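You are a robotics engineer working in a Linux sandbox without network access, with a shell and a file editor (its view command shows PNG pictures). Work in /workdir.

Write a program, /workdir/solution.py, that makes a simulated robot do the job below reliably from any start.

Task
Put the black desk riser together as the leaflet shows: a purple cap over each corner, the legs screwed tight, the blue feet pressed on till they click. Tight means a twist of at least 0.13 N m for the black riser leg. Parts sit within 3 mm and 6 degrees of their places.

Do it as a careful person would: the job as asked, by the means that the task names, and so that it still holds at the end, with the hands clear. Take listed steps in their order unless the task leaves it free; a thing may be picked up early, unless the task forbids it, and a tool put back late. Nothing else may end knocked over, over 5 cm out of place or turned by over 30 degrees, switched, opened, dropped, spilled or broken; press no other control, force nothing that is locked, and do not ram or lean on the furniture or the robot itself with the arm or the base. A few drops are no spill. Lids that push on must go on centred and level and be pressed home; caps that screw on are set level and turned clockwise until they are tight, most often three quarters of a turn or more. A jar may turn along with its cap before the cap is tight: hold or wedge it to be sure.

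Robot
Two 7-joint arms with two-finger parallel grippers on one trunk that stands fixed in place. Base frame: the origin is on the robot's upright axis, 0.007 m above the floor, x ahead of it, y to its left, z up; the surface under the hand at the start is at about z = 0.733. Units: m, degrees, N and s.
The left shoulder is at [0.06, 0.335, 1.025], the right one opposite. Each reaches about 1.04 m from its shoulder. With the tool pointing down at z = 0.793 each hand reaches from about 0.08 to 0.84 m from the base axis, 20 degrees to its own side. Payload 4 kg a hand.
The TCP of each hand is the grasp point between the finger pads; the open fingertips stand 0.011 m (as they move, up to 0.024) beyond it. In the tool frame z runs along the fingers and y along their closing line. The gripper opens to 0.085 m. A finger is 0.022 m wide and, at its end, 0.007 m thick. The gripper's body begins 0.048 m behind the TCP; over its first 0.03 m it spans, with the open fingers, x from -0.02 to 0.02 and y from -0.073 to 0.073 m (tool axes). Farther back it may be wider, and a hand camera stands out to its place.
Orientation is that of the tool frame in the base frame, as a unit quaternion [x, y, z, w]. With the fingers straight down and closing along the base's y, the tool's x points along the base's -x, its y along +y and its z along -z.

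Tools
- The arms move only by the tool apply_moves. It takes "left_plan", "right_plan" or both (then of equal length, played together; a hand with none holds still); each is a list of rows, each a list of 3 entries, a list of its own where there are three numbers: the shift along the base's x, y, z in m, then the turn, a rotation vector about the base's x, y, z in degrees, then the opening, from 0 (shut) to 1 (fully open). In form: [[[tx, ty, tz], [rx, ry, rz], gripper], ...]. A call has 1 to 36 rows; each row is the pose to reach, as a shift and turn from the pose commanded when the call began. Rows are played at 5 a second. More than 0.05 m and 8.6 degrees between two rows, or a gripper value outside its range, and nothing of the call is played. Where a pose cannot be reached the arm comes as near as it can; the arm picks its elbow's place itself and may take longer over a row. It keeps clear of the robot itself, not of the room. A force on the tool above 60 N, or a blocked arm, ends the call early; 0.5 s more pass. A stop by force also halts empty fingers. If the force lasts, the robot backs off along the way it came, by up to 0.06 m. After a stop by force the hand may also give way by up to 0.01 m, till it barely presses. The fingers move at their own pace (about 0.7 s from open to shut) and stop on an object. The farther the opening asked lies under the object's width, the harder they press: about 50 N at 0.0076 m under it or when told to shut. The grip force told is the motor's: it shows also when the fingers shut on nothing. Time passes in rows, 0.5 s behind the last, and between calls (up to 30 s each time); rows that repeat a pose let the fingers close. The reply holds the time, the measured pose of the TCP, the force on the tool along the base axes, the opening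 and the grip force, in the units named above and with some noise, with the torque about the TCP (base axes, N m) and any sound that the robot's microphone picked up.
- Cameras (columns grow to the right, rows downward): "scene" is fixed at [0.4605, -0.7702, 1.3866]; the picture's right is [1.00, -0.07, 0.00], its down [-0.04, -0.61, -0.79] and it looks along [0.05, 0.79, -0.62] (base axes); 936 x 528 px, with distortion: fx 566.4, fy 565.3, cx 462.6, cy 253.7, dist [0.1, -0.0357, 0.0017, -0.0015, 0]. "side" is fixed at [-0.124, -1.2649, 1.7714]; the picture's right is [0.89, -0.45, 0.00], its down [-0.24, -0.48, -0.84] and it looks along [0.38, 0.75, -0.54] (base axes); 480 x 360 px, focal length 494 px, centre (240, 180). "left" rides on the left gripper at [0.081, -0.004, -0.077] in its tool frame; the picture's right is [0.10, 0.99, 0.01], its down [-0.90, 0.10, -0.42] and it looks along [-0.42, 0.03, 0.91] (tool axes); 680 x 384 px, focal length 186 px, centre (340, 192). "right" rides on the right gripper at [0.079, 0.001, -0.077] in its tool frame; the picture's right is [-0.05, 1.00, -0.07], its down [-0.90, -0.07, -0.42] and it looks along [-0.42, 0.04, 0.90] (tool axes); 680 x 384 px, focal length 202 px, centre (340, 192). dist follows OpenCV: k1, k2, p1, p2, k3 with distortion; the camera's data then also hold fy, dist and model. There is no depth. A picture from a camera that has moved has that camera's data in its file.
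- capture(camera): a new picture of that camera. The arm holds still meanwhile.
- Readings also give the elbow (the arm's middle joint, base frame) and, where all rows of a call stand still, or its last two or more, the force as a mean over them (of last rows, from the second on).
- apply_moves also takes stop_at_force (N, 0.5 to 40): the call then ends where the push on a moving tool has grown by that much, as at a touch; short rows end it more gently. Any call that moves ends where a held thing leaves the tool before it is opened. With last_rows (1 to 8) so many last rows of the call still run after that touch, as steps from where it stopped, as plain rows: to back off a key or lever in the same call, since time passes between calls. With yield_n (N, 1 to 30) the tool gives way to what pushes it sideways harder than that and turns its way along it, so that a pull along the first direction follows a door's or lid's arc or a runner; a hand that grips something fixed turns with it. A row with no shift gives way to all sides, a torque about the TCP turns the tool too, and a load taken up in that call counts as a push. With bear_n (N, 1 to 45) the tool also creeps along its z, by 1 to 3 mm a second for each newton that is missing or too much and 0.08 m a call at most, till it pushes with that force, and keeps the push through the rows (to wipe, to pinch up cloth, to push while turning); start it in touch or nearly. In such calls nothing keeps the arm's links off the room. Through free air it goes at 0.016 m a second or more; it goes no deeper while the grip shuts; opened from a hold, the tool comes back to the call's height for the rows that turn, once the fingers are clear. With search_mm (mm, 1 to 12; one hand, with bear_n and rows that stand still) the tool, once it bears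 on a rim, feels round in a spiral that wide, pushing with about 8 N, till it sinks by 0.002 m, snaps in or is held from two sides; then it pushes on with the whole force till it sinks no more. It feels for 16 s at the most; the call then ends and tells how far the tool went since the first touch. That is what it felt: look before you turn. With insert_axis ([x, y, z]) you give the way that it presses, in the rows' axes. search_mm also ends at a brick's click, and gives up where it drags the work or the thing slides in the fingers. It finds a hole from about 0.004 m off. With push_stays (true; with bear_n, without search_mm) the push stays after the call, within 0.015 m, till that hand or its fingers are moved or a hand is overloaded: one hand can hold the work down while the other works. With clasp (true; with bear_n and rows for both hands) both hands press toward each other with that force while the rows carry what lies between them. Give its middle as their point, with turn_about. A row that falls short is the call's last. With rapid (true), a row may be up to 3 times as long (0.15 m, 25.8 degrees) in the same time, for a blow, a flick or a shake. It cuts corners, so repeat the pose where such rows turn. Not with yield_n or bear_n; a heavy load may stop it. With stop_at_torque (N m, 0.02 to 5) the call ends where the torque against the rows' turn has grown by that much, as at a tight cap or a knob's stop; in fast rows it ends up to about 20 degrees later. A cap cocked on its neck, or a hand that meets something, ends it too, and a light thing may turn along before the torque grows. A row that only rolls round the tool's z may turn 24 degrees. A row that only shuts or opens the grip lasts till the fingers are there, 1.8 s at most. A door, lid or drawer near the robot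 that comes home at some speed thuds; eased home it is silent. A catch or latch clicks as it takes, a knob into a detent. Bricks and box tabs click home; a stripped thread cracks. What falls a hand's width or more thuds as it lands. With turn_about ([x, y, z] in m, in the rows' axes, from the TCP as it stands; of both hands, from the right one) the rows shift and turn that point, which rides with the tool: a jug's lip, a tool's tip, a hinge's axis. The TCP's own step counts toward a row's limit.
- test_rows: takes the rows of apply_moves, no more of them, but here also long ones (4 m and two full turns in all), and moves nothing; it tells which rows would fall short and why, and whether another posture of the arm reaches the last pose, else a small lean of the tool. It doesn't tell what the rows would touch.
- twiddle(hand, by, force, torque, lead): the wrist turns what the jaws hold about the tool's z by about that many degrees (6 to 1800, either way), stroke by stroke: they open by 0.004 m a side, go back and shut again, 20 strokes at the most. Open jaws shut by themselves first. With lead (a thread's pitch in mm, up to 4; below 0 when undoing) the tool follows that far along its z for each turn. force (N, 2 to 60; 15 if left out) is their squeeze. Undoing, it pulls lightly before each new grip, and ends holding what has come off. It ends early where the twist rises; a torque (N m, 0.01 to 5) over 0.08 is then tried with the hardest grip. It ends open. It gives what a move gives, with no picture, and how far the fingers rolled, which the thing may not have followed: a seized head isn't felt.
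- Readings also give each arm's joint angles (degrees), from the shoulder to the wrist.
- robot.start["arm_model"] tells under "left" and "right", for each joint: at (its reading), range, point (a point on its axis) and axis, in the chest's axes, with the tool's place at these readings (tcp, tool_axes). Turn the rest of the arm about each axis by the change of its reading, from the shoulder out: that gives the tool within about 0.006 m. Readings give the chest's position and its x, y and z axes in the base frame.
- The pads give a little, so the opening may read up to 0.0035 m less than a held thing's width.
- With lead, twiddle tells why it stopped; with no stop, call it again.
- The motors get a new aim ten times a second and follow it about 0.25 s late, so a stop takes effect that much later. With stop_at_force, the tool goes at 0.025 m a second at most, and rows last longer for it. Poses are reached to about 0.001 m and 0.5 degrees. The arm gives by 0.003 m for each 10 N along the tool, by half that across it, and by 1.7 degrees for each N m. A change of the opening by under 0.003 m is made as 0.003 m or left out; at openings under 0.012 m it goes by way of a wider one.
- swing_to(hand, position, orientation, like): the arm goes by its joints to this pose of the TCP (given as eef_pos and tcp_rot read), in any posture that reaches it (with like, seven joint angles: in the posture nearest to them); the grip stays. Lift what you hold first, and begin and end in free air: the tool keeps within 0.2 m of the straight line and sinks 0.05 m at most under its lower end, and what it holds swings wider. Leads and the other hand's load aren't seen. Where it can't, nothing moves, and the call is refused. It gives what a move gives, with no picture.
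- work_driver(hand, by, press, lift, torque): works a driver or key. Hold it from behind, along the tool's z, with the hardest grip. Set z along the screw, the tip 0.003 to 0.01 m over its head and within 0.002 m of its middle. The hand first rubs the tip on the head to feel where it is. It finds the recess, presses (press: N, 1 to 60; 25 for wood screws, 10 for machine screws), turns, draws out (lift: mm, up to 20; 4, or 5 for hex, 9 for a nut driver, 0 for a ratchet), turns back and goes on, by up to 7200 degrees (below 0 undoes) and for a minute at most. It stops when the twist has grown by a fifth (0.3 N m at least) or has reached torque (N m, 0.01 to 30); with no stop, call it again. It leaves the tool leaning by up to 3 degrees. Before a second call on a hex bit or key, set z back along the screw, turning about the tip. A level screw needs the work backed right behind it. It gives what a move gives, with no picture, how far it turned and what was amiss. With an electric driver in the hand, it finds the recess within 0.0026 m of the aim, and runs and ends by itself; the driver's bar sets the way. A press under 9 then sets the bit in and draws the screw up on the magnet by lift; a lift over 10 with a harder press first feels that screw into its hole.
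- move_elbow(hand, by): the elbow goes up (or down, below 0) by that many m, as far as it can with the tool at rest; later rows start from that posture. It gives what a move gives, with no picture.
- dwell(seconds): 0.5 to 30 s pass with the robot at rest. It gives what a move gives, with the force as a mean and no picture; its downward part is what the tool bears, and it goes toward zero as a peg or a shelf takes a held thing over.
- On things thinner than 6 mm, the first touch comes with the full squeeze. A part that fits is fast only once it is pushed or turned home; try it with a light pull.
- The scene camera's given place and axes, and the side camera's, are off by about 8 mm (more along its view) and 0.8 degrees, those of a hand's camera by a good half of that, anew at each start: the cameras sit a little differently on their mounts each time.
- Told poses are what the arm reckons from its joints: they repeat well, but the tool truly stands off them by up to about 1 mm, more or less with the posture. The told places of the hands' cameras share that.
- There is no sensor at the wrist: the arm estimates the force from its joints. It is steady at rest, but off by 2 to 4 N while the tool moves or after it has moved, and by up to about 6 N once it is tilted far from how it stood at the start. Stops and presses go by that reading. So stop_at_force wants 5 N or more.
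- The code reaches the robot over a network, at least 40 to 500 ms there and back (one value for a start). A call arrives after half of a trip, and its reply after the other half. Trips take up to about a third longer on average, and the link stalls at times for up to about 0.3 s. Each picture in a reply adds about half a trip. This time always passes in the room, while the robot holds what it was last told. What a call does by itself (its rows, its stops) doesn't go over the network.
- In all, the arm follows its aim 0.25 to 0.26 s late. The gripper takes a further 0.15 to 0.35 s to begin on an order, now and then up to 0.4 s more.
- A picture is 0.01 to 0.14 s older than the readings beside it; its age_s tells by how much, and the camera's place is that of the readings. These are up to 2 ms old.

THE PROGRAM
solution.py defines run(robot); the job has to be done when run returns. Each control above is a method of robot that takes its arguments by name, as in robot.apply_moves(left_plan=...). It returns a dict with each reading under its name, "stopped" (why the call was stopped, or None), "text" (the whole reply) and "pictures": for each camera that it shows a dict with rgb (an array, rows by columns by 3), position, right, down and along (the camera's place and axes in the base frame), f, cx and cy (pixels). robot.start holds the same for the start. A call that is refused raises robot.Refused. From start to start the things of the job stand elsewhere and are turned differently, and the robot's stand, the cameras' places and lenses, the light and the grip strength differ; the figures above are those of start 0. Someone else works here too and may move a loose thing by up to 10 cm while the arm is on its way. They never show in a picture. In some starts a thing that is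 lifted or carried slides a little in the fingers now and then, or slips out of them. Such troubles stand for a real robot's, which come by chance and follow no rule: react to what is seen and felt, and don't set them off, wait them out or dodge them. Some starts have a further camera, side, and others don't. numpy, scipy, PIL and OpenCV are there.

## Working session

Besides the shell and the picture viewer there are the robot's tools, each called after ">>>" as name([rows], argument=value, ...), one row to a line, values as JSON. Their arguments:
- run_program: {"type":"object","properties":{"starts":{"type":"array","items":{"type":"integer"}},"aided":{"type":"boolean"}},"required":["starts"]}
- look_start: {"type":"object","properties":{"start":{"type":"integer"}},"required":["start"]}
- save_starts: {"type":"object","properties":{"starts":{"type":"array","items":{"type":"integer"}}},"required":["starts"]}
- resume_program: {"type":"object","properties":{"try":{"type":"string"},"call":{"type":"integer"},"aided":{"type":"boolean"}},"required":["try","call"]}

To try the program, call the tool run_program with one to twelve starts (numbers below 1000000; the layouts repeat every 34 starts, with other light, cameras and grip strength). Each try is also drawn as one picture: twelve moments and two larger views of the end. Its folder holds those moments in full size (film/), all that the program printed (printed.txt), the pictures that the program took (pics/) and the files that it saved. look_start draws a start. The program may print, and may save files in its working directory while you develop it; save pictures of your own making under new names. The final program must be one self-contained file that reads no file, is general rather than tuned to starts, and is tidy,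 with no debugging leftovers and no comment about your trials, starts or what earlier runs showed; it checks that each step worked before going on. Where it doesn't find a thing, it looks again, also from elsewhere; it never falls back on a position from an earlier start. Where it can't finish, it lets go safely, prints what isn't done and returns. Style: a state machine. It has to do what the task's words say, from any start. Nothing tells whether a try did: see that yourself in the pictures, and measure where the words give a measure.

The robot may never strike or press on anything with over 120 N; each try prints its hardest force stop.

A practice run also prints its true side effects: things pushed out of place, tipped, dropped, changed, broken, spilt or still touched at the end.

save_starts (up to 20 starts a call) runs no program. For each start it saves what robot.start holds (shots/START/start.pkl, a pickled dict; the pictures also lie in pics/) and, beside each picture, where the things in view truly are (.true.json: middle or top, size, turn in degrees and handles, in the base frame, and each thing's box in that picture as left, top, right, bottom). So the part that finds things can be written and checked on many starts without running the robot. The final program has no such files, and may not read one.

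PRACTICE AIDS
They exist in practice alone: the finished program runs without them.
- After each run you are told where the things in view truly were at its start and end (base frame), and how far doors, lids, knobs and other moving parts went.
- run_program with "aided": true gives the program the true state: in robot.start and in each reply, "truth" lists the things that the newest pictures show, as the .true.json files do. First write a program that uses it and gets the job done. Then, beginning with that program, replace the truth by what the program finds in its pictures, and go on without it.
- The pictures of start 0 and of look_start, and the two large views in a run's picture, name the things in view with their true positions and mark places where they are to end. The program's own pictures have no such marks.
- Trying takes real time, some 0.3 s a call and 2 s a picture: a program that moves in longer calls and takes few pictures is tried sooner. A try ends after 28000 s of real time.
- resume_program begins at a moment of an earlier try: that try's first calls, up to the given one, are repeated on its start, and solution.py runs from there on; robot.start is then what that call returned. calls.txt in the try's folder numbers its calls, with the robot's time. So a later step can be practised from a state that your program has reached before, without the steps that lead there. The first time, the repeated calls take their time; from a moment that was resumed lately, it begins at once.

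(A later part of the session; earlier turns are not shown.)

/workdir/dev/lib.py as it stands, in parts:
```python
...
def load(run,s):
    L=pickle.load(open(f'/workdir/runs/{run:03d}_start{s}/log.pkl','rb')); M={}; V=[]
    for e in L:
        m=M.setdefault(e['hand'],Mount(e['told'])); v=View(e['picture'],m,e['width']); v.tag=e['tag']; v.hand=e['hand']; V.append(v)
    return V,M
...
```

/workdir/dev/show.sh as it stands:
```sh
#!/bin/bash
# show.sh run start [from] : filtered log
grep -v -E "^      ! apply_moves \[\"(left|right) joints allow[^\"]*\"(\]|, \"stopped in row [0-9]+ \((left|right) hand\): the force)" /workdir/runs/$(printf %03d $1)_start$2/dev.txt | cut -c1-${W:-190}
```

>>> run_program(starts=[2,4,6,7,9,13,19,23,24,26,29,31], aided=true)

```text
start 2: the program ran to its end; ended at 1327 s after 744 calls; force stops 0; side effects: none; picture: runs/018_start2/film.png
truly, at the start (base frame, m): black riser top middle [0.619, -0.001, 0.759], turned -93.0 degrees; purple corner cap middle [0.587, 0.426, 0.761], turned -162.0 degrees; purple corner cap middle [0.461, 0.064, 0.761], turned -82.0 degrees; purple corner cap middle [0.772, 0.227, 0.766], turned 172.0 degrees; purple corner cap middle [0.672, 0.267, 0.77], turned -58.0 degrees; black riser leg middle [0.666, -0.298, 0.816], turned 157.0 degrees; blue foot middle [0.459, 0.36, 0.759], turned -30.0 degrees; black riser leg middle [0.636, -0.401, 0.816], turned 18.0 degrees; blue foot middle [0.702, 0.363, 0.768], turned 38.0 degrees; black riser leg middle [0.59, -0.246, 0.816], turned 146.0 degrees; blue foot middle [0.464, -0.115, 0.759], turned 65.0 degrees; black riser leg middle [0.562, -0.352, 0.816], turned 40.0 degrees; blue foot middle [0.462, -0.436, 0.759], turned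 62.0 degrees; corner cap board middle [0.617, 0.278, 0.761], turned -93.0 degrees; leg board middle [0.583, -0.319, 0.756], turned -102.0 degrees
truly, at the end (base frame, m): black riser top middle [0.622, -0.003, 0.759], turned -93.0 degrees; purple corner cap middle [0.536, -0.132, 0.762], turned 177.0 degrees; purple corner cap middle [0.549, 0.134, 0.762], turned 87.0 degrees; purple corner cap middle [0.697, -0.139, 0.762], turned -92.0 degrees; purple corner cap middle [0.709, 0.125, 0.762], turned -2.0 degrees; black riser leg middle [0.704, 0.12, 0.822], turned -70.0 degrees; blue foot middle [0.553, 0.128, 0.875], turned -49.0 degrees; black riser leg middle [0.553, 0.128, 0.822], turned 121.0 degrees; blue foot middle [0.691, -0.134, 0.875], turned -103.0 degrees; black riser leg middle [0.541, -0.127, 0.822], turned -96.0 degrees; blue foot middle [0.704, 0.12, 0.875], turned 138.0 degrees; black riser leg middle [0.691, -0.134, 0.822], turned 83.0 degrees; blue foot middle [0.541, -0.127, 0.875], turned 60.0 degrees
carry: the left arm was stopped in row 19 (left hand): the held thing left the tool; the commanded pose is now the measured one
The foot slipped out of the fingers.
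The riser is assembled.

start 4: the program ran to its end; ended at 1206 s after 650 calls; force stops 0; side effects: none; picture: runs/018_start4/film.png
truly, at the start (base frame, m): black riser top middle [0.543, 0.079, 0.742], turned -90.0 degrees; purple corner cap middle [0.533, 0.377, 0.753], turned -129.0 degrees; purple corner cap middle [0.332, 0.214, 0.744], turned -11.0 degrees; purple corner cap middle [0.49, 0.518, 0.744], turned -64.0 degrees; purple corner cap middle [0.594, 0.319, 0.753], turned 95.0 degrees; black riser leg middle [0.602, -0.183, 0.793], turned -31.0 degrees; blue foot middle [0.37, 0.512, 0.742], turned 105.0 degrees; black riser leg middle [0.653, -0.25, 0.793], turned -130.0 degrees; blue foot middle [0.708, 0.371, 0.742], turned 138.0 degrees; black riser leg middle [0.547, -0.157, 0.793], turned -6.0 degrees; blue foot middle [0.53, -0.319, 0.751], turned -70.0 degrees; black riser leg middle [0.57, -0.252, 0.793], turned -105.0 degrees; blue foot middle [0.467, -0.262, 0.751], turned -67.0 degrees; corner cap board middle [0.465, 0.356, 0.746], turned -72.0 degrees; leg board middle [0.566, -0.224, 0.74], turned -79.0 degrees; riser leaflet middle [0.835, 0.096, 0.864], turned -66.0 degrees
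truly, at the end (base frame, m): black riser top middle [0.547, 0.078, 0.742], turned -91.0 degrees; purple corner cap middle [0.473, -0.039, 0.745], turned -180.0 degrees; purple corner cap middle [0.621, 0.194, 0.745], turned -1.0 degrees; purple corner cap middle [0.478, 0.198, 0.745], turned 86.0 degrees; purple corner cap middle [0.616, -0.041, 0.745], turned -91.0 degrees; black riser leg middle [0.478, -0.034, 0.799], turned -153.0 degrees; blue foot middle [0.616, 0.19, 0.846], turned 148.0 degrees; black riser leg middle [0.616, 0.19, 0.799], turned 77.0 degrees; blue foot middle [0.483, 0.193, 0.846], turned -57.0 degrees; black riser leg middle [0.611, -0.037, 0.799], turned 156.0 degrees; blue foot middle [0.478, -0.034, 0.846], turned -71.0 degrees; black riser leg middle [0.483, 0.193, 0.799], turned 116.0 degrees; blue foot middle [0.611, -0.037, 0.846], turned 21.0 degrees; corner cap board middle [0.465, 0.356, 0.746], turned -72.0 degrees
The riser is assembled.

start 6: the program ran to its end; ended at 1229 s after 661 calls; force stops 0; side effects: none; picture: runs/018_start6/film.png
truly, at the start (base frame, m): black riser top middle [0.607, 0.108, 0.75], turned -67.0 degrees; purple corner cap middle [0.62, 0.521, 0.761], turned 57.0 degrees; purple corner cap middle [0.435, 0.318, 0.761], turned -109.0 degrees; purple corner cap middle [0.359, 0.418, 0.756], turned 171.0 degrees; purple corner cap middle [0.463, 0.51, 0.761], turned -139.0 degrees; black riser leg middle [0.661, -0.091, 0.802], turned -43.0 degrees; blue foot middle [0.475, 0.575, 0.75], turned -70.0 degrees; black riser leg middle [0.699, -0.213, 0.802], turned 115.0 degrees; blue foot middle [0.527, 0.348, 0.759], turned -172.0 degrees; black riser leg middle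 [0.61, -0.137, 0.802], turned -159.0 degrees; blue foot middle [0.619, -0.093, 0.759], turned 83.0 degrees; black riser leg middle [0.636, -0.207, 0.802], turned -114.0 degrees; blue foot middle [0.648, -0.314, 0.75], turned -42.0 degrees; corner cap board middle [0.521, 0.419, 0.752], turned -80.0 degrees; riser leaflet middle [0.863, 0.167, 0.872], turned -77.0 degrees
truly, at the end (base frame, m): black riser top middle [0.605, 0.111, 0.75], turned -65.0 degrees; purple corner cap middle [0.591, -0.031, 0.753], turned -155.0 degrees; purple corner cap middle [0.62, 0.251, 0.753], turned 25.0 degrees; purple corner cap middle [0.487, 0.188, 0.753], turned 115.0 degrees; purple corner cap middle [0.723, 0.033, 0.753], turned -65.0 degrees; black riser leg middle [0.593, -0.024, 0.808], turned -63.0 degrees; blue foot middle [0.493, 0.186, 0.857], turned -135.0 degrees; black riser leg middle [0.617, 0.245, 0.808], turned 108.0 degrees; blue foot middle [0.617, 0.245, 0.857], turned -147.0 degrees; black riser leg middle [0.718, 0.035, 0.808], turned 151.0 degrees; blue foot middle [0.718, 0.035, 0.857], turned 4.0 degrees; black riser leg middle [0.493, 0.186, 0.808], turned -150.0 degrees; blue foot middle [0.593, -0.024, 0.857], turned -34.0 degrees
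The riser is assembled.

start 7: the program ran to its end; ended at 1167 s after 685 calls; force stops 0; side effects: none; picture: runs/018_start7/film.png
truly, at the start (base frame, m): black riser top middle [0.594, 0.094, 0.753], turned -74.0 degrees; purple corner cap middle [0.718, 0.508, 0.756], turned -114.0 degrees; purple corner cap middle [0.52, 0.512, 0.756], turned 30.0 degrees; purple corner cap middle [0.746, 0.364, 0.76], turned 107.0 degrees; purple corner cap middle [0.428, 0.453, 0.759], turned 22.0 degrees; black riser leg middle [0.668, -0.153, 0.804], turned -80.0 degrees; blue foot middle [0.533, 0.377, 0.763], turned -85.0 degrees; black riser leg middle [0.652, -0.278, 0.804], turned 145.0 degrees; blue foot middle [0.532, 0.289, 0.763], turned 123.0 degrees; black riser leg middle [0.591, -0.156, 0.804], turned -109.0 degrees; blue foot middle [0.442, -0.039, 0.754], turned 89.0 degrees; black riser leg middle [0.577, -0.236, 0.804], turned -54.0 degrees; blue foot middle [0.445, -0.34, 0.754], turned 173.0 degrees; corner cap board middle [0.587, 0.369, 0.757], turned -87.0 degrees; leg board middle [0.592, -0.217, 0.751], turned -89.0 degrees
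truly, at the end (base frame, m): black riser top middle [0.601, 0.107, 0.753], turned -76.0 degrees; purple corner cap middle [0.504, 0.204, 0.757], turned 104.0 degrees; purple corner cap middle [0.698, 0.011, 0.757], turned -76.0 degrees; purple corner cap middle [0.641, 0.238, 0.757], turned 14.0 degrees; purple corner cap middle [0.561, -0.024, 0.757], turned -166.0 degrees; black riser leg middle [0.509, 0.2, 0.81], turned -89.0 degrees; blue foot middle [0.638, 0.233, 0.857], turned -71.0 degrees; black riser leg middle [0.638, 0.233, 0.81], turned -164.0 degrees; blue foot middle [0.509, 0.2, 0.857], turned 32.0 degrees; black riser leg middle [0.564, -0.019, 0.81], turned -102.0 degrees; blue foot middle [0.693, 0.014, 0.857], turned 119.0 degrees; black riser leg middle [0.693, 0.014, 0.81], turned -61.0 degrees; blue foot middle [0.564, -0.019, 0.857], turned -173.0 degrees
A foot is not where it was.
The riser is assembled.

start 9: the program ran to its end; ended at 1206 s after 640 calls; force stops 0; side effects: none; picture: runs/018_start9/film.png
truly, at the start (base frame, m): black riser top middle [0.583, -0.034, 0.749], turned -117.0 degrees; purple corner cap middle [0.546, 0.309, 0.762], turned -75.0 degrees; purple corner cap middle [0.431, 0.066, 0.751], turned -27.0 degrees; purple corner cap middle [0.655, 0.373, 0.755], turned -104.0 degrees; purple corner cap middle [0.633, 0.201, 0.762], turned -135.0 degrees; black riser leg middle [0.564, -0.313, 0.802], turned -65.0 degrees; blue foot middle [0.755, 0.279, 0.758], turned -80.0 degrees; black riser leg middle [0.541, -0.389, 0.802], turned -32.0 degrees; blue foot middle [0.807, 0.141, 0.749], turned 51.0 degrees; black riser leg middle [0.503, -0.267, 0.802], turned -6.0 degrees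; blue foot middle [0.336, -0.343, 0.749], turned 86.0 degrees; black riser leg middle [0.457, -0.372, 0.802], turned -71.0 degrees; blue foot middle [0.653, -0.411, 0.749], turned 155.0 degrees; leg board middle [0.496, -0.33, 0.747], turned -96.0 degrees; corner cap board middle [0.622, 0.257, 0.752], turned -95.0 degrees; riser leaflet middle [0.828, -0.122, 0.871], turned -104.0 degrees
truly, at the end (base frame, m): black riser top middle [0.587, -0.029, 0.749], turned -117.0 degrees; purple corner cap middle [0.578, 0.113, 0.752], turned 63.0 degrees; purple corner cap middle [0.708, 0.044, 0.752], turned -27.0 degrees; purple corner cap middle [0.597, -0.171, 0.752], turned -118.0 degrees; purple corner cap middle [0.466, -0.104, 0.752], turned 153.0 degrees; black riser leg middle [0.58, 0.107, 0.807], turned -98.0 degrees; blue foot middle [0.702, 0.043, 0.856], turned -47.0 degrees; black riser leg middle [0.702, 0.043, 0.807], turned -11.0 degrees; blue foot middle [0.58, 0.107, 0.856], turned 159.0 degrees; black riser leg middle [0.594, -0.165, 0.807], turned 66.0 degrees; blue foot middle [0.594, -0.165, 0.856], turned 146.0 degrees; black riser leg middle [0.472, -0.102, 0.807], turned -88.0 degrees; blue foot middle [0.472, -0.102, 0.856], turned 128.0 degrees; leg board middle [0.496, -0.33, 0.747], turned -96.0 degrees
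The riser is assembled.

start 13: the program ran to its end; ended at 1275 s after 753 calls; force stops 0; side effects: none; picture: runs/018_start13/film.png
truly, at the start (base frame, m): black riser top middle [0.629, -0.063, 0.757], turned -95.0 degrees; purple corner cap middle [0.52, 0.358, 0.764], turned -6.0 degrees; purple corner cap middle [0.462, 0.021, 0.76], turned 88.0 degrees; purple corner cap middle [0.695, 0.384, 0.764], turned -88.0 degrees; purple corner cap middle [0.43, 0.181, 0.76], turned -64.0 degrees; black riser leg middle [0.681, -0.31, 0.809], turned 167.0 degrees; blue foot middle [0.725, 0.247, 0.766], turned 118.0 degrees; black riser leg middle [0.687, -0.409, 0.809], turned -28.0 degrees; blue foot middle [0.76, -0.051, 0.758], turned 124.0 degrees; black riser leg middle [0.595, -0.307, 0.809], turned 16.0 degrees; blue foot middle [0.744, -0.343, 0.766], turned -114.0 degrees; black riser leg middle [0.612, -0.4, 0.809], turned -178.0 degrees; blue foot middle [0.443, -0.191, 0.758], turned 176.0 degrees; corner cap board middle [0.605, 0.257, 0.76], turned -95.0 degrees
truly, at the end (base frame, m): black riser top middle [0.636, -0.07, 0.757], turned -107.0 degrees; purple corner cap middle [0.601, 0.066, 0.761], turned 73.0 degrees; purple corner cap middle [0.532, -0.163, 0.761], turned 163.0 degrees; purple corner cap middle [0.671, -0.205, 0.761], turned -107.0 degrees; purple corner cap middle [0.739, 0.025, 0.761], turned -18.0 degrees; black riser leg middle [0.604, 0.06, 0.815], turned 144.0 degrees; blue foot middle [0.604, 0.06, 0.863], turned 11.0 degrees; black riser leg middle [0.734, 0.021, 0.815], turned -114.0 degrees; blue foot middle [0.734, 0.021, 0.863], turned 47.0 degrees; black riser leg middle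 [0.668, -0.199, 0.815], turned -141.0 degrees; blue foot middle [0.538, -0.16, 0.863], turned -131.0 degrees; black riser leg middle [0.538, -0.16, 0.815], turned 97.0 degrees; blue foot middle [0.668, -0.199, 0.863], turned -170.0 degrees
carry: the right arm was stopped in row 6 (right hand): the held thing left the tool; the commanded pose is now the measured one
The cap slipped out of the fingers.
The riser is assembled.

start 19: the program ran to its end; ended at 1225 s after 752 calls; force stops 0; side effects: none; picture: runs/018_start19/film.png
truly, at the start (base frame, m): black riser top middle [0.647, 0.234, 0.753], turned -54.0 degrees; purple corner cap middle [0.46, 0.473, 0.764], turned -47.0 degrees; purple corner cap middle [0.754, 0.531, 0.755], turned -44.0 degrees; purple corner cap middle [0.602, 0.587, 0.764], turned -75.0 degrees; purple corner cap middle [0.692, 0.647, 0.755], turned -47.0 degrees; black riser leg middle [0.768, 0.022, 0.804], turned 45.0 degrees; blue foot middle [0.537, 0.662, 0.754], turned 115.0 degrees; black riser leg middle [0.775, -0.081, 0.804], turned 3.0 degrees; blue foot middle [0.428, 0.585, 0.762], turned -73.0 degrees; black riser leg middle [0.683, -0.011, 0.804], turned 88.0 degrees; blue foot middle [0.511, 0.032, 0.754], turned 176.0 degrees; black riser leg middle [0.703, -0.118, 0.804], turned -82.0 degrees; blue foot middle [0.516, -0.02, 0.754], turned -79.0 degrees; corner cap board middle [0.566, 0.522, 0.756], turned -76.0 degrees
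truly, at the end (base frame, m): black riser top middle [0.665, 0.217, 0.753], turned -64.0 degrees; purple corner cap middle [0.678, 0.355, 0.756], turned 27.0 degrees; purple corner cap middle [0.654, 0.079, 0.756], turned -154.0 degrees; purple corner cap middle [0.781, 0.142, 0.756], turned -64.0 degrees; purple corner cap middle [0.549, 0.292, 0.756], turned 116.0 degrees; black riser leg middle [0.655, 0.085, 0.81], turned -17.0 degrees; blue foot middle [0.776, 0.144, 0.857], turned -23.0 degrees; black riser leg middle [0.555, 0.289, 0.81], turned 45.0 degrees; blue foot middle [0.675, 0.349, 0.857], turned -46.0 degrees; black riser leg middle [0.776, 0.144, 0.81], turned 102.0 degrees; blue foot middle [0.555, 0.289, 0.857], turned 71.0 degrees; black riser leg middle [0.675, 0.349, 0.81], turned -42.0 degrees; blue foot middle [0.655, 0.085, 0.857], turned -48.0 degrees
carry: the left arm was stopped in row 5 (left hand): the held thing left the tool; the commanded pose is now the measured one
The cap slipped out of the fingers.
carry: the left arm was stopped in row 4 (left hand): the held thing left the tool; the commanded pose is now the measured one
The cap slipped out of the fingers.
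A foot is not where it was.
The riser is assembled.

start 23: the program ran to its end; ended at 1249 s after 767 calls; force stops 0; side effects: none; picture: runs/018_start23/film.png
truly, at the start (base frame, m): black riser top middle [0.637, 0.055, 0.754], turned -74.0 degrees; purple corner cap middle [0.409, 0.432, 0.757], turned 88.0 degrees; purple corner cap middle [0.439, 0.173, 0.757], turned 18.0 degrees; purple corner cap middle [0.541, 0.458, 0.761], turned 95.0 degrees; purple corner cap middle [0.646, 0.469, 0.761], turned 124.0 degrees; black riser leg middle [0.707, -0.238, 0.81], turned 176.0 degrees; blue foot middle [0.397, 0.285, 0.755], turned 73.0 degrees; black riser leg middle [0.73, -0.307, 0.81], turned -166.0 degrees; blue foot middle [0.475, 0.321, 0.764], turned -180.0 degrees; black riser leg middle [0.616, -0.226, 0.81], turned 23.0 degrees; blue foot middle [0.467, 0.002, 0.755], turned 152.0 degrees; black riser leg middle [0.627, -0.364, 0.81], turned -55.0 degrees; blue foot middle [0.812, -0.271, 0.755], turned -112.0 degrees; corner cap board middle [0.556, 0.337, 0.757], turned -78.0 degrees; leg board middle [0.641, -0.294, 0.752], turned -74.0 degrees
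truly, at the end (base frame, m): black riser top middle [0.693, 0.003, 0.754], turned -98.0 degrees; purple corner cap middle [0.632, 0.142, 0.758], turned 82.0 degrees; purple corner cap middle [0.788, 0.12, 0.758], turned -8.0 degrees; purple corner cap middle [0.598, -0.114, 0.758], turned 171.0 degrees; purple corner cap middle [0.753, -0.136, 0.758], turned -98.0 degrees; black riser leg middle [0.604, -0.11, 0.816], turned -34.0 degrees; blue foot middle [0.637, 0.136, 0.868], turned 51.0 degrees; black riser leg middle [0.637, 0.136, 0.816], turned -33.0 degrees; blue foot middle [0.604, -0.11, 0.868], turned 112.0 degrees; black riser leg middle [0.783, 0.116, 0.816], turned -172.0 degrees; blue foot middle [0.783, 0.116, 0.868], turned -127.0 degrees; black riser leg middle [0.749, -0.13, 0.816], turned 97.0 degrees; blue foot middle [0.749, -0.13, 0.868], turned -104.0 degrees
inspect: the left arm was stopped in row 4 (left hand): the arm was blocked (upper arm on something outside); the commanded pose is now the measured one
The riser is assembled.

start 24: the program ran to its end; ended at 1417 s after 788 calls; force stops 0; side effects: none; picture: runs/018_start24/film.png
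truly, at the start (base frame, m): black riser top middle [0.663, -0.028, 0.754], turned -109.0 degrees; purple corner cap middle [0.598, 0.366, 0.766], turned -120.0 degrees; purple corner cap middle [0.777, 0.357, 0.766], turned 155.0 degrees; purple corner cap middle [0.514, 0.052, 0.757], turned -88.0 degrees; purple corner cap middle [0.677, 0.232, 0.768], turned -120.0 degrees; black riser leg middle [0.772, -0.242, 0.807], turned -84.0 degrees; blue foot middle [0.484, 0.159, 0.755], turned -48.0 degrees; black riser leg middle [0.759, -0.37, 0.807], turned -81.0 degrees; blue foot middle [0.506, 0.33, 0.764], turned 17.0 degrees; black riser leg middle [0.661, -0.263, 0.807], turned -106.0 degrees; blue foot middle [0.503, -0.428, 0.755], turned -4.0 degrees; black riser leg middle [0.717, -0.369, 0.807], turned -68.0 degrees; blue foot middle [0.527, -0.034, 0.755], turned 127.0 degrees; corner cap board middle [0.651, 0.284, 0.758], turned -80.0 degrees; leg board middle [0.701, -0.32, 0.752], turned -77.0 degrees
truly, at the end (base frame, m): black riser top middle [0.66, -0.035, 0.754], turned -115.0 degrees; purple corner cap middle [0.543, -0.114, 0.758], turned 154.0 degrees; purple corner cap middle [0.675, -0.176, 0.758], turned -115.0 degrees; purple corner cap middle [0.777, 0.043, 0.758], turned -25.0 degrees; purple corner cap middle [0.645, 0.105, 0.758], turned 65.0 degrees; black riser leg middle [0.771, 0.041, 0.812], turned 75.0 degrees; blue foot middle [0.771, 0.041, 0.86], turned -100.0 degrees; black riser leg middle [0.647, 0.098, 0.812], turned 137.0 degrees; blue foot middle [0.647, 0.098, 0.86], turned 82.0 degrees; black riser leg middle [0.674, -0.169, 0.812], turned 7.0 degrees; blue foot middle [0.674, -0.169, 0.86], turned 62.0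 degrees; black riser leg middle [0.55, -0.112, 0.812], turned 118.0 degrees; blue foot middle [0.55, -0.112, 0.86], turned -48.0 degrees
A foot is not where it was.
The riser is assembled.

start 26: the program ran to its end; ended at 1811 s after 1018 calls; force stops 0; side effects: none; picture: runs/018_start26/film.png
truly, at the start (base frame, m): black riser top middle [0.696, 0.07, 0.748], turned -91.0 degrees; purple corner cap middle [0.799, 0.47, 0.755], turned 16.0 degrees; purple corner cap middle [0.574, 0.449, 0.76], turned 112.0 degrees; purple corner cap middle [0.524, 0.377, 0.755], turned 176.0 degrees; purple corner cap middle [0.532, 0.208, 0.751], turned -16.0 degrees; black riser leg middle [0.78, -0.207, 0.805], turned 112.0 degrees; blue foot middle [0.552, 0.52, 0.749], turned -50.0 degrees; black riser leg middle [0.799, -0.3, 0.805], turned -56.0 degrees; blue foot middle [0.785, 0.363, 0.757], turned 84.0 degrees; black riser leg middle [0.716, -0.183, 0.805], turned 127.0 degrees; blue foot middle [0.774, -0.275, 0.758], turned -14.0 degrees; black riser leg middle [0.677, -0.293, 0.805], turned -3.0 degrees; blue foot middle [0.548, -0.337, 0.749], turned 161.0 degrees; leg board middle [0.713, -0.239, 0.746], turned -87.0 degrees; corner cap board middle [0.698, 0.368, 0.75], turned -88.0 degrees
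truly, at the end (base frame, m): black riser top middle [0.771, 0.052, 0.748], turned -116.0 degrees; purple corner cap middle [0.785, -0.099, 0.752], turned -115.0 degrees; purple corner cap middle [0.643, -0.03, 0.752], turned 154.0 degrees; purple corner cap middle [0.757, 0.205, 0.752], turned 64.0 degrees; purple corner cap middle [0.899, 0.135, 0.752], turned -26.0 degrees; black riser leg middle [0.759, 0.198, 0.811], turned 84.0 degrees; blue foot middle [0.759, 0.198, 0.863], turned -112.0 degrees; black riser leg middle [0.893, 0.133, 0.811], turned -6.0 degrees; blue foot middle [0.649, -0.028, 0.863], turned 54.0 degrees; black riser leg middle [0.783, -0.093, 0.811], turned 99.0 degrees; blue foot middle [0.893, 0.133, 0.865], turned 90.0 degrees; black riser leg middle [0.649, -0.028, 0.811], turned -17.0 degrees; blue foot middle [0.783, -0.093, 0.863], turned -134.0 degrees
insert: the cap does not go on
carry: the right arm was stopped in row 8 (right hand): the held thing left the tool; the commanded pose is now the measured one
The leg slipped out of the fingers.
press: the foot does not click
press: the foot does not click
press: the foot does not click
press: the foot does not click
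press: the foot does not click
press: the foot does not click
Not done: a foot that is not known to be fast

start 29: the program ran to its end; ended at 1329 s after 762 calls; force stops 0; side effects: none; picture: runs/018_start29/film.png
truly, at the start (base frame, m): black riser top middle [0.683, -0.039, 0.757], turned -82.0 degrees; purple corner cap middle [0.513, 0.317, 0.759], turned 123.0 degrees; purple corner cap middle [0.756, 0.393, 0.763], turned 160.0 degrees; purple corner cap middle [0.718, 0.293, 0.768], turned -2.0 degrees; purple corner cap middle [0.504, 0.189, 0.759], turned 176.0 degrees; black riser leg middle [0.736, -0.291, 0.814], turned 110.0 degrees; blue foot middle [0.631, 0.145, 0.766], turned 92.0 degrees; black riser leg middle [0.752, -0.401, 0.814], turned -49.0 degrees; blue foot middle [0.864, -0.05, 0.757], turned -71.0 degrees; black riser leg middle [0.639, -0.297, 0.814], turned -107.0 degrees; blue foot middle [0.697, -0.303, 0.767], turned -54.0 degrees; black riser leg middle [0.658, -0.368, 0.814], turned -95.0 degrees; blue foot middle [0.526, -0.255, 0.767], turned -17.0 degrees; corner cap board middle [0.668, 0.248, 0.759], turned -80.0 degrees; leg board middle [0.673, -0.341, 0.754], turned -82.0 degrees
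truly, at the end (base frame, m): black riser top middle [0.665, -0.067, 0.757], turned -89.0 degrees; purple corner cap middle [0.582, 0.064, 0.76], turned 92.0 degrees; purple corner cap middle [0.749, -0.198, 0.76], turned -86.0 degrees; purple corner cap middle [0.588, -0.201, 0.76], turned -178.0 degrees; purple corner cap middle [0.742, 0.067, 0.76], turned 1.0 degrees; black riser leg middle [0.743, -0.193, 0.82], turned -158.0 degrees; blue foot middle [0.587, 0.059, 0.873], turned 4.0 degrees; black riser leg middle [0.737, 0.063, 0.82], turned 88.0 degrees; blue foot middle [0.737, 0.063, 0.873], turned -85.0 degrees; black riser leg middle [0.593, -0.196, 0.82], turned -52.0 degrees; blue foot middle [0.743, -0.193, 0.873], turned -69.0 degrees; black riser leg middle [0.587, 0.059, 0.82], turned 26.0 degrees; blue foot middle [0.593, -0.196, 0.873], turned -2.0 degrees
pick_up: the cap is not between the fingers
The cap slipped out of the fingers.
The riser is assembled.

start 31: the program ran to its end; ended at 895 s after 530 calls; force stops 0; side effects: none; picture: runs/018_start31/film.png
truly, at the start (base frame, m): black riser top middle [0.547, 0.128, 0.743], turned -78.0 degrees; purple corner cap middle [0.301, 0.495, 0.746], turned -98.0 degrees; purple corner cap middle [0.339, 0.415, 0.755], turned -134.0 degrees; purple corner cap middle [0.552, 0.448, 0.754], turned 145.0 degrees; purple corner cap middle [0.624, 0.376, 0.75], turned -1.0 degrees; black riser leg middle [0.681, -0.143, 0.798], turned 57.0 degrees; blue foot middle [0.612, 0.542, 0.745], turned 116.0 degrees; black riser leg middle [0.721, -0.224, 0.798], turned 36.0 degrees; blue foot middle [0.688, 0.214, 0.744], turned 150.0 degrees; black riser leg middle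 [0.593, -0.155, 0.798], turned 130.0 degrees; blue foot middle [0.743, -0.252, 0.753], turned -3.0 degrees; black riser leg middle [0.634, -0.278, 0.798], turned -137.0 degrees; blue foot middle [0.455, -0.092, 0.744], turned -82.0 degrees; corner cap board middle [0.47, 0.403, 0.746], turned -78.0 degrees; leg board middle [0.615, -0.22, 0.741], turned -69.0 degrees
truly, at the end (base frame, m): black riser top middle [0.541, 0.126, 0.743], turned -77.0 degrees; purple corner cap middle [0.588, 0.265, 0.747], turned 13.0 degrees; purple corner cap middle [0.495, -0.014, 0.747], turned -165.0 degrees; purple corner cap middle [0.44, 0.231, 0.747], turned 103.0 degrees; purple corner cap middle [0.644, 0.021, 0.747], turned -74.0 degrees; black riser leg middle [0.445, 0.228, 0.804], turned -118.0 degrees; blue foot middle [0.612, 0.542, 0.745], turned 116.0 degrees; black riser leg middle [0.624, -0.056, 0.741], turned -117.0 degrees; blue foot middle [0.688, 0.214, 0.744], turned 150.0 degrees; black riser leg middle [0.499, -0.008, 0.804], turned -104.0 degrees; blue foot middle [0.743, -0.254, 0.753], turned -3.0 degrees; black riser leg middle [0.638, 0.024, 0.804], turned -12.0 degrees; blue foot middle [0.455, -0.092, 0.744], turned -82.0 degrees; corner cap board middle [0.47, 0.403, 0.746], turned -78.0 degrees
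carry: the right arm was stopped in row 10 (right hand): the held thing left the tool; the commanded pose is now the measured one
The leg slipped out of the fingers.
A leg is not where it was.
Not done: 1 corner(s) without a leg; 4 corner(s) without a foot
```

```bash
cd /workdir; cp -r src /tmp/src_018
for s in 13 19 23 24 26 29; do echo == $s; dev/show.sh 18 $s | awk '/^[a-z]/{st=$1" "$2" "$4} /top moved/{l=$0; gsub(/[][]/," ",l); split(l,a," "); if (a[3]^2+a[4]^2>25) print st, $0}'; done; echo; dev/show.sh 18 23 | grep -B8 -A3 "upper arm" | head -16 | cut -c1-150
```

```text
== 13
verify cap 77     top moved [-0.1  5.3  0.1] -1.1
verify leg 403     top moved [ 6.6 -7.4 -0.1] -4.0
== 19
verify leg 418     top moved [12.3 -0.5  0. ] -4.9
== 23
try_leg leg 205     top moved [ 29.7 -15.5  -0.1] -12.3
verify leg 264     top moved [ 16.9 -11.6   0.1] -7.6
try_leg leg 440     top moved [-3.9 -3.5 -0.1] -0.6
== 24
== 26
verify cap 223     top moved [ 5.   1.6 -0. ] -0.8
try_leg leg 253     top moved [ 27.7 -24.4  -0.3] -13.6
verify leg 567     top moved [-5.9 -2.5 -0. ] -1.8
verify foot 866     top moved [5.3 1.8 0.1] -0.0
recover foot 887     top moved [5.  1.  0.1] -0.5
recover foot 912     top moved [ 5.4  2.3 -0. ] -0.4
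recover foot 937     top moved [5.  1.2 0. ] -0.4
recover foot 962     top moved [ 5.2  1.9 -0. ] -0.4
== 29
try_leg leg 361     top moved [-20.7 -15.8   0.3] -5.2

    gap 1.7 off [ 0.3 -0.7] F [-0.9 -1.3  1.5]
release cap call 149 t 220 real 191
verify cap call 152 t 223 real 194
    top moved [ 0.5 -0.9  0. ] 0.1
    refine 1 q0.90 [-0.1 -0.   0.2] err [ 0.5  0.8 -1.3] tilt 1/0 yaw 0
    seat err [ 0.6  0.8 -1.4] tilt 0/0 yaw 0
choose cap call 154 t 226 real 197
inspect leg call 154 t 226 real 197
      ! apply_moves ['the left upper arm leant on something, up to 23 N', 'stops so far: 1', 'stopped in row 4 (left hand): the arm was blocked (upper
   TROUBLE Trouble('the left arm was stopped in row 4 (left hand): the arm was blocked (upper arm on something outside); the commanded pose is now the
recover leg call 156 t 233 real 201
      ! apply_moves ['the left upper arm leant on something, up to 8 N', 'stops so far: 1']
      ! apply_moves ['stops so far: 1']
      elbow
      ! apply_moves ['stops so far: 1']
```

```bash
cd /workdir; cat > /tmp/j.py <<'E'
import pickle,numpy as np
np.set_printoptions(precision=2,suppress=True,linewidth=200)
T=pickle.load(open('/workdir/runs/018_start23/trace.pkl','rb'))
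i=[k for k,t in enumerate(T) if t.get('stopped') and 'blocked' in t['stopped']][0]
for t in T[i-8:i+4]: print(t['call'],t['name'][:6],t['state'],len(t['args'].get('left_plan',[])),np.array(t['left_eef_pos']),np.array(t['left_elbow']),np.array(t['left_joint angles']).round(),t['left_ft_force'])
for s in (2,4,6,7,9,13,19,23,24,26,29,31):
    T=pickle.load(open(f'/workdir/runs/018_start{s}/trace.pkl','rb')); e=np.array([t['left_elbow'] for t in T]); r=np.array([t['right_elbow'] for t in T])
    k=np.argsort(-e[:,1])[:3]; print(s,[(T[j]['state'],float(e[j,1].round(2))) for j in k],'min z',e[:,2].min(),r[:,2].min(),'right y',r[:,1].min())
E
python3 /tmp/j.py
```

```text
147 apply_ align 2 [ 0.74 -0.04  0.81] [0.42 0.15 1.16] [ 28.  71.  23.  32. -40.  70.  64.] [-2.2, -3.8, 0.8]
148 apply_ align 2 [ 0.74 -0.04  0.8 ] [0.42 0.15 1.16] [ 27.  71.  22.  32. -40.  70.  64.] [-1.7, -3.8, 0.9]
149 apply_ insert 10 [ 0.74 -0.04  0.79] [0.42 0.15 1.15] [ 27.  72.  22.  33. -40.  68.  65.] [-0.9, -1.3, 1.5]
150 apply_ release 1 [ 0.74 -0.04  0.79] [0.42 0.15 1.15] [ 27.  72.  22.  32. -40.  68.  65.] [-1.0, -1.3, 1.2]
151 apply_ release 1 [ 0.74 -0.04  0.79] [0.42 0.15 1.15] [ 27.  72.  22.  32. -40.  68.  65.] [-0.8, -1.4, 1.0]
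152 apply_ release 2 [ 0.74 -0.04  0.82] [0.42 0.15 1.16] [ 27.  70.  22.  30. -39.  71.  63.] [-0.7, -1.5, 1.0]
153 apply_ verify 11 [ 0.7  -0.07  0.84] [0.32 0.07 1.22] [ 46.  61.  37.  54. -39.  54.  16.] [-1.8, -0.6, -0.6]
155 apply_ inspect 20 [0.35 0.25 1.1 ] [0.04 0.4  1.44] [ 71. -11.  48. 103.   8.  80. -18.] [-1.9, -0.2, -1.5]
156 apply_ inspect 6 [0.27 0.32 1.1 ] [-0.    0.48  1.41] [ 64. -23.  38. 110.  14.  88. -27.] [0.9, -1.2, 0.6]
157 apply_ recover 1 [0.27 0.32 1.1 ] [-0.    0.48  1.41] [ 64. -23.  38. 110.  14.  88. -27.] [-0.3, -1.2, 0.8]
158 apply_ recover 3 [0.27 0.32 1.15] [-0.    0.48  1.41] [ 65. -23.  36. 100.  14.  98. -27.] [-1.5, -0.9, 1.6]
159 move_e recover 0 [0.27 0.32 1.15] [-0.04  0.39  1.43] [ 29. -16.  18.  99.   5.  95. -10.] [-1.3, -0.7, 2.7]
2 [('try_leg', 0.4), ('try_leg', 0.4), ('try_leg', 0.4)] min z 1.1932 1.2059 right y -0.478
4 [('pick_up', 0.46), ('approach', 0.46), ('approach', 0.44)] min z 1.173 1.2361 right y -0.3751
6 [('approach', 0.54), ('approach', 0.54), ('pick_up', 0.54)] min z 1.157 1.2451 right y -0.4019
7 [('inspect', 0.45), ('search', 0.45), ('inspect', 0.45)] min z 1.1781 1.2022 right y -0.3859
9 [('inspect', 0.43), ('inspect', 0.42), ('finish', 0.4)] min z 1.1388 1.1911 right y -0.4901
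13 [('approach', 0.42), ('approach', 0.4), ('pick_up', 0.39)] min z 1.1629 1.193 right y -0.436
19 [('pick_up', 0.54), ('approach', 0.54), ('approach', 0.53)] min z 1.1781 1.2009 right y -0.401
23 [('inspect', 0.48), ('recover', 0.48), ('recover', 0.48)] min z 1.113 1.1699 right y -0.4618
24 [('approach', 0.43), ('inspect', 0.4), ('approach', 0.4)] min z 1.1389 1.2061 right y -0.4841
26 [('approach', 0.51), ('inspect', 0.5), ('approach', 0.49)] min z 1.126 1.0948 right y -0.4952
29 [('approach', 0.46), ('search', 0.45), ('approach', 0.45)] min z 1.163 1.165 right y -0.475
31 [('approach', 0.48), ('pick_up', 0.48), ('approach', 0.45)] min z 1.18 1.2461 right y -0.4421
```

```bash
cd /workdir; ls shots/23/pics; python3 - <<'E'
import cv2,numpy as np,glob
a=cv2.imread('/workdir/shots/23/pics/000_scene.png'); ims=[cv2.resize(a,(640,360))]
f=sorted(glob.glob('/workdir/runs/018_start23/film/*')); print(f[:3])
ims.append(cv2.resize(cv2.imread(f[2]),(640,360)))
cv2.imwrite('/tmp/a.png',np.hstack(ims))
E
```

```text
000_left.json
000_left.png
000_left.true.json
000_right.json
000_right.png
000_right.true.json
000_scene.json
000_scene.png
000_scene.true.json
000_side.json
000_side.png
000_side.true.json
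['/workdir/runs/018_start23/film/00_0s.png', '/workdir/runs/018_start23/film/01_39s.png', '/workdir/runs/018_start23/film/02_100s.png']
```

View /tmp/a.png

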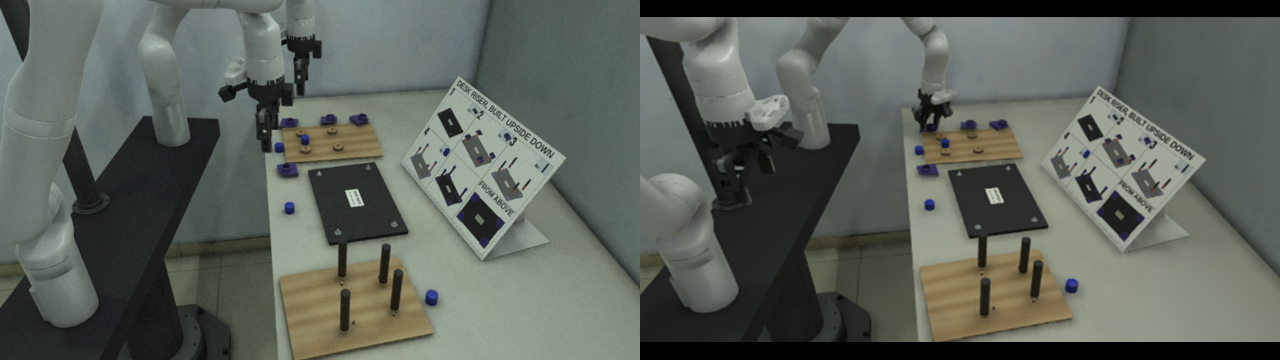

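```bash
cd /workdir; cat > /tmp/j.py <<'E'
import pickle,numpy as np,sys,glob
np.set_printoptions(precision=2,suppress=True,linewidth=200)
for d in sorted(glob.glob('/workdir/runs/%03d_*'%int(sys.argv[1]))):
    T=pickle.load(open(d+'/trace.pkl','rb')); e=np.array([t['left_elbow'] for t in T]); w=e[:,1]-.25*e[:,0]
    k=np.argsort(-w); seen=[]; o=''
    for j in k:
        if all(abs(j-i)>8 for i in seen): seen.append(j); o+=' | %s %.2f j%s'%(T[j]['state'],w[j],np.array(T[j]['left_joint angles'][:3]).astype(int))
        if len(seen)==3: break
    print(d[-7:],o,'elbows',sum(t['name']=='move_elbow' for t in T))
E
python3 /tmp/j.py 18; for s in 23 26; do dev/show.sh 18 $s | grep -E "^try_leg|stroke|true|top moved|^insert leg|  gap" | grep -m1 -B6 -A7 -E "top moved \[ ?2[79]\.7" | cut -c1-130; echo; done;  dev/show.sh 18 29 | grep -E "^try_leg|stroke|true|top moved" | grep -m1 -B5 -A5 -E "top moved \[-20" | cut -c1-130
```

```text
start13  | approach 0.44 j[ 34 -22  23] | approach 0.41 j[ 22 -20  17] | search 0.41 j[ 22 -20  17] elbows 10
start19  | approach 0.46 j[-37  51 -13] | search 0.45 j[ 28 -27  21] | pick_up 0.44 j[-31  61  -4] elbows 11
_start2  | search 0.42 j[ 26 -21  19] | screw 0.40 j[ 18 -19  15] | screw 0.40 j[ 18 -19  15] elbows 11
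start23  | inspect 0.48 j[ 64 -23  37] | inspect 0.42 j[ 27 -21  20] | inspect 0.39 j[ 13 -19  12] elbows 13
start24  | approach 0.44 j[ 43 -19  26] | inspect 0.41 j[ 24 -20  18] | reach_leg 0.41 j[ 24 -20  18] elbows 13
start26  | inspect 0.44 j[-41  37 -19] | approach 0.43 j[-34  46 -24] | approach 0.43 j[ 31 -21  22] elbows 14
start29  | approach 0.47 j[ 56 -22  33] | search 0.47 j[ 43 -24  27] | pick_up 0.43 j[ 31 -21  22] elbows 10
start31  | search 0.44 j[ 19 -30  16] | search 0.44 j[ 26 -25  16] | inspect 0.43 j[ 36 -19  23] elbows 11
_start4  | release 0.41 j[ 22 -20  17] | approach 0.41 j[ 22 -20  17] | pick_up 0.39 j[-31  35   0] elbows 8
_start6  | approach 0.48 j[-51  38 -28] | pick_up 0.40 j[-29  43   1] | inspect 0.39 j[ 15 -19  13] elbows 9
_start7  | search 0.46 j[ 43 -23  28] | approach 0.44 j[ 33 -22  23] | finish 0.44 j[ 33 -21  23] elbows 9
_start9  | inspect 0.45 j[ 36 -22  25] | finish 0.42 j[ 25 -20  19] | inspect 0.41 j[ 70 -12  39] elbows 10
    top moved [ 0.1  0.1 -0. ] -0.2
    stroke right lean 1 n 15 sq 5.4 grip 28 push 25.8 Fz 24.5 lag 17.4 off [4.4 2.1] T 0.09 turns 3.8
    top moved [ 0.1 -0.4 -0. ] 0.1
    stroke right lean 1 n 15 sq 5.4 grip 28 push 26.5 Fz 25.9 lag 17.9 off [3.9 1.5] T 0.14 turns 4.4
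    top moved [ 0.6 -0.1  0. ] -0.0
    stroke right lean 0 n 15 sq 5.4 grip 28 push 16.3 Fz 16.6 lag 11.0 off [3.3 0.6] T 0.39 turns 5.0
    top moved [ 29.7 -15.5  -0.1] -12.3
try_leg leg call 254 t 393 real 385
    stroke right lean 1 n 1 sq 5.4 grip 28 push 25.5 Fz 24.1 lag 17.2 off [4.2 1.5] T 0.13 turns 5.2
    stroke right lean 0 n 6 sq 5.4 grip 28 push 14.5 Fz 16.0 lag 9.8 off [ 2.8 -0.3] T 0.25 turns 5.2
      true [(0.758, -32.0, 0)] seat 0.7564 [([0.686, 0.026], -94.0)]
    top moved [ 16.9 -11.6   0.1] -7.6
    top moved [-0.3 -0.1  0. ] 0.0
insert leg call 286 t 434 real 421

    top moved [0.6 0.3 0.1] -0.0
    stroke right lean 1 n 15 sq 2.8 grip 19 push 26.6 Fz 23.8 lag 19.1 off [3.7 1.7] T 0.06 turns 3.3
    top moved [ 0.2 -0.3  0.1] 0.0
    stroke right lean 1 n 15 sq 2.8 grip 20 push 26.3 Fz 25.9 lag 18.9 off [3.6 1.4] T 0.06 turns 4.0
    top moved [ 0.1 -0.1 -0. ] 0.1
    stroke right lean 1 n 15 sq 2.8 grip 19 push 14.2 Fz 14.4 lag 10.2 off [2.9 1.4] T 0.17 turns 4.6
    top moved [ 27.7 -24.4  -0.3] -13.6
try_leg leg call 302 t 575 real 637
    stroke right lean 1 n 1 sq 2.8 grip 18 push 26.1 Fz 24.0 lag 18.7 off [3.8 1.3] T -0.03 turns 4.8
    stroke right lean 1 n 6 sq 2.8 grip 18 push 14.0 Fz 13.2 lag 10.0 off [2.6 1.7] T 0.22 turns 4.8
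      true [(0.752, -7.0, 0)] seat 0.7512 [([0.731, 0.048], -105.0)]
    top moved [ 0.7 -0.6 -0.1] -0.3
    top moved [ 0.1 -0.1  0.1] -0.2
insert leg call 334 t 619 real 679

    stroke left lean 1 n 15 sq 5.4 grip 45 push 32.3 Fz 32.4 lag 21.8 off [ 1.7 -0.9] T -0.20 turns 2.9
    stroke left lean 1 n 15 sq 5.4 grip 37 push 26.2 Fz 28.1 lag 17.7 off [ 0.6 -1.3] T -0.09 turns 3.6
    stroke left lean 1 n 15 sq 5.4 grip 44 push 29.6 Fz 30.2 lag 20.0 off [ 2.9 -0.5] T -0.25 turns 4.2
    stroke left lean 0 n 15 sq 5.4 grip 45 push 22.8 Fz 24.1 lag 15.4 off [1.8 0.2] T 0.21 turns 4.8
    stroke left lean 0 n 15 sq 5.4 grip 42 push 16.6 Fz 16.2 lag 11.2 off [ 3.6 -0.1] T 0.27 turns 5.4
    top moved [-20.7 -15.8   0.3] -5.2
try_leg leg call 409 t 688 real 660
    stroke left lean 1 n 1 sq 5.4 grip 41 push 26.0 Fz 27.8 lag 17.6 off [ 1.  -0.9] T -0.06 turns 5.6
    stroke left lean 0 n 6 sq 5.4 grip 41 push 12.0 Fz 14.3 lag 8.1 off [ 1.7 -0.1] T 0.10 turns 5.6
      true [(0.76, 26.0, 0)] seat 0.7592 [([0.661, -0.06], -88.0)]
    top moved [-2.9 -1.8 -0.2] 0.1
```

```bash
cd /workdir
dev/show.sh 18 26 > /tmp/x; grep -m1 -B27 "does not go on" /tmp/x | grep -v -E "^(align|insert)" | cut -c1-150; echo ...; grep -m1 -B22 -A0 "does not click" /tmp/x | cut -c1-170;  grep -h -E "pushed" runs/018*/dev.txt | awk '{printf "%s ",$2} END {print ""}'; grep -h felt runs/018*/dev.txt | wc -l;  grep -c felt runs/018*/dev.txt | tr '\n' ' ' | sed 's/runs.018_//g;s/.dev.txt//g'
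```

```text
    held q0.73 [-0.1 -0.1 -0. ] [ 0.  -0.1 -0.1] err [-0.3  0.3  5.4] tilt 0/0 yaw -0
    top moved [-1.6 -0.2  0. ] 0.2
      ! apply_moves ['the left tool went since the first touch: [-0.0003, 0.0032, -0.0115]', 'stopped in row 1 (left hand): it sank and bears again, o
    felt gap 18.1 -> 6.4 off [2.8 1.5] dt 6
    gap 34.6 off [3.4 2.1] F [-0.1  0.1  3.1]
    held q0.75 [ 0.   0.2 -0. ] [-0.1 -0.   0. ] err [0.5 0.8 5.9] tilt 0/0 yaw -0
    top moved [2.5 0.6 0. ] 0.5
      ! apply_moves ['the left tool went since the first touch: [0.001, 0.0004, -0.0003]']
    felt gap 6.5 -> 6.5 off [-0.7  0.7] dt 17
    gap 26.4 off [-1.4  1.6] F [ 1.7 -0.7  3.4]
    held q0.74 [-0.1 -0.1 -0. ] [ 0.  -0.1 -0. ] err [0.1 0.8 5.4] tilt 0/0 yaw -1
    top moved [-2.2 -0.3  0. ] -0.1
      ! apply_moves ['the left tool went since the first touch: [-0.0007, 0.0037, -0.0115]', 'stopped in row 1 (left hand): it sank and bears again, o
    felt gap 17.7 -> 6.2 off [-0.5  1.8] dt 5
    gap 35.2 off [-0.2  1.8] F [ 1.7 -0.6  1. ]
    held q0.75 [ 0. -0.  0.] [ 0.  -0.  -0.1] err [0.4 0.6 5. ] tilt 0/0 yaw -0
    top moved [0.1 0.7 0. ] -0.1
      ! apply_moves ['the left tool went since the first touch: [0.0012, 0.0005, -0.0001]']
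    felt gap 13.4 -> 6.0 off [3.2 2.2] dt 18
   TROUBLE Trouble('the cap does not go on')
...
    seat err [ 0.2  0.2 -3.4] tilt 0/0
press foot call 868 t 1592 real 1935
      ! apply_moves ['stops so far: 1']
      ! apply_moves ['stops so far: 1']
      ! apply_moves ['stops so far: 1']
      ! apply_moves ['stops so far: 1']
      ! apply_moves ['stops so far: 1']
      ! apply_moves ['stops so far: 1']
      ! apply_moves ['stops so far: 1']
      ! apply_moves ['stops so far: 1']
      ! apply_moves ['stops so far: 1']
      ! apply_moves ['stops so far: 1']
      ! apply_moves ['stops so far: 1']
      ! apply_moves ['stops so far: 1']
      ! apply_moves ['stops so far: 1']
      ! apply_moves ['stops so far: 1']
      ! apply_moves ['stops so far: 1']
      ! apply_moves ['stops so far: 1']
      ! apply_moves ['stops so far: 2', 'stopped in row 3 (right hand): the arm was blocked; the commanded pose is now the measured one']
      ! apply_moves ['stops so far: 2']
    pushed False F [-1.1  0.5  5.4] lag 3.8 False
      ! apply_moves ['stops so far: 2']
   TROUBLE Trouble('the foot does not click')
True True True True True True True True True True True True True True True True True True True True True True True False False False False False False False True True True True True True True True True True True True True True True True True True True True 
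29
start13:2 start19:1 start2:2 start23:1 start24:2 start26:10 start29:1 start31:2 start4:3 start6:2 start7:1 start9:2 
```

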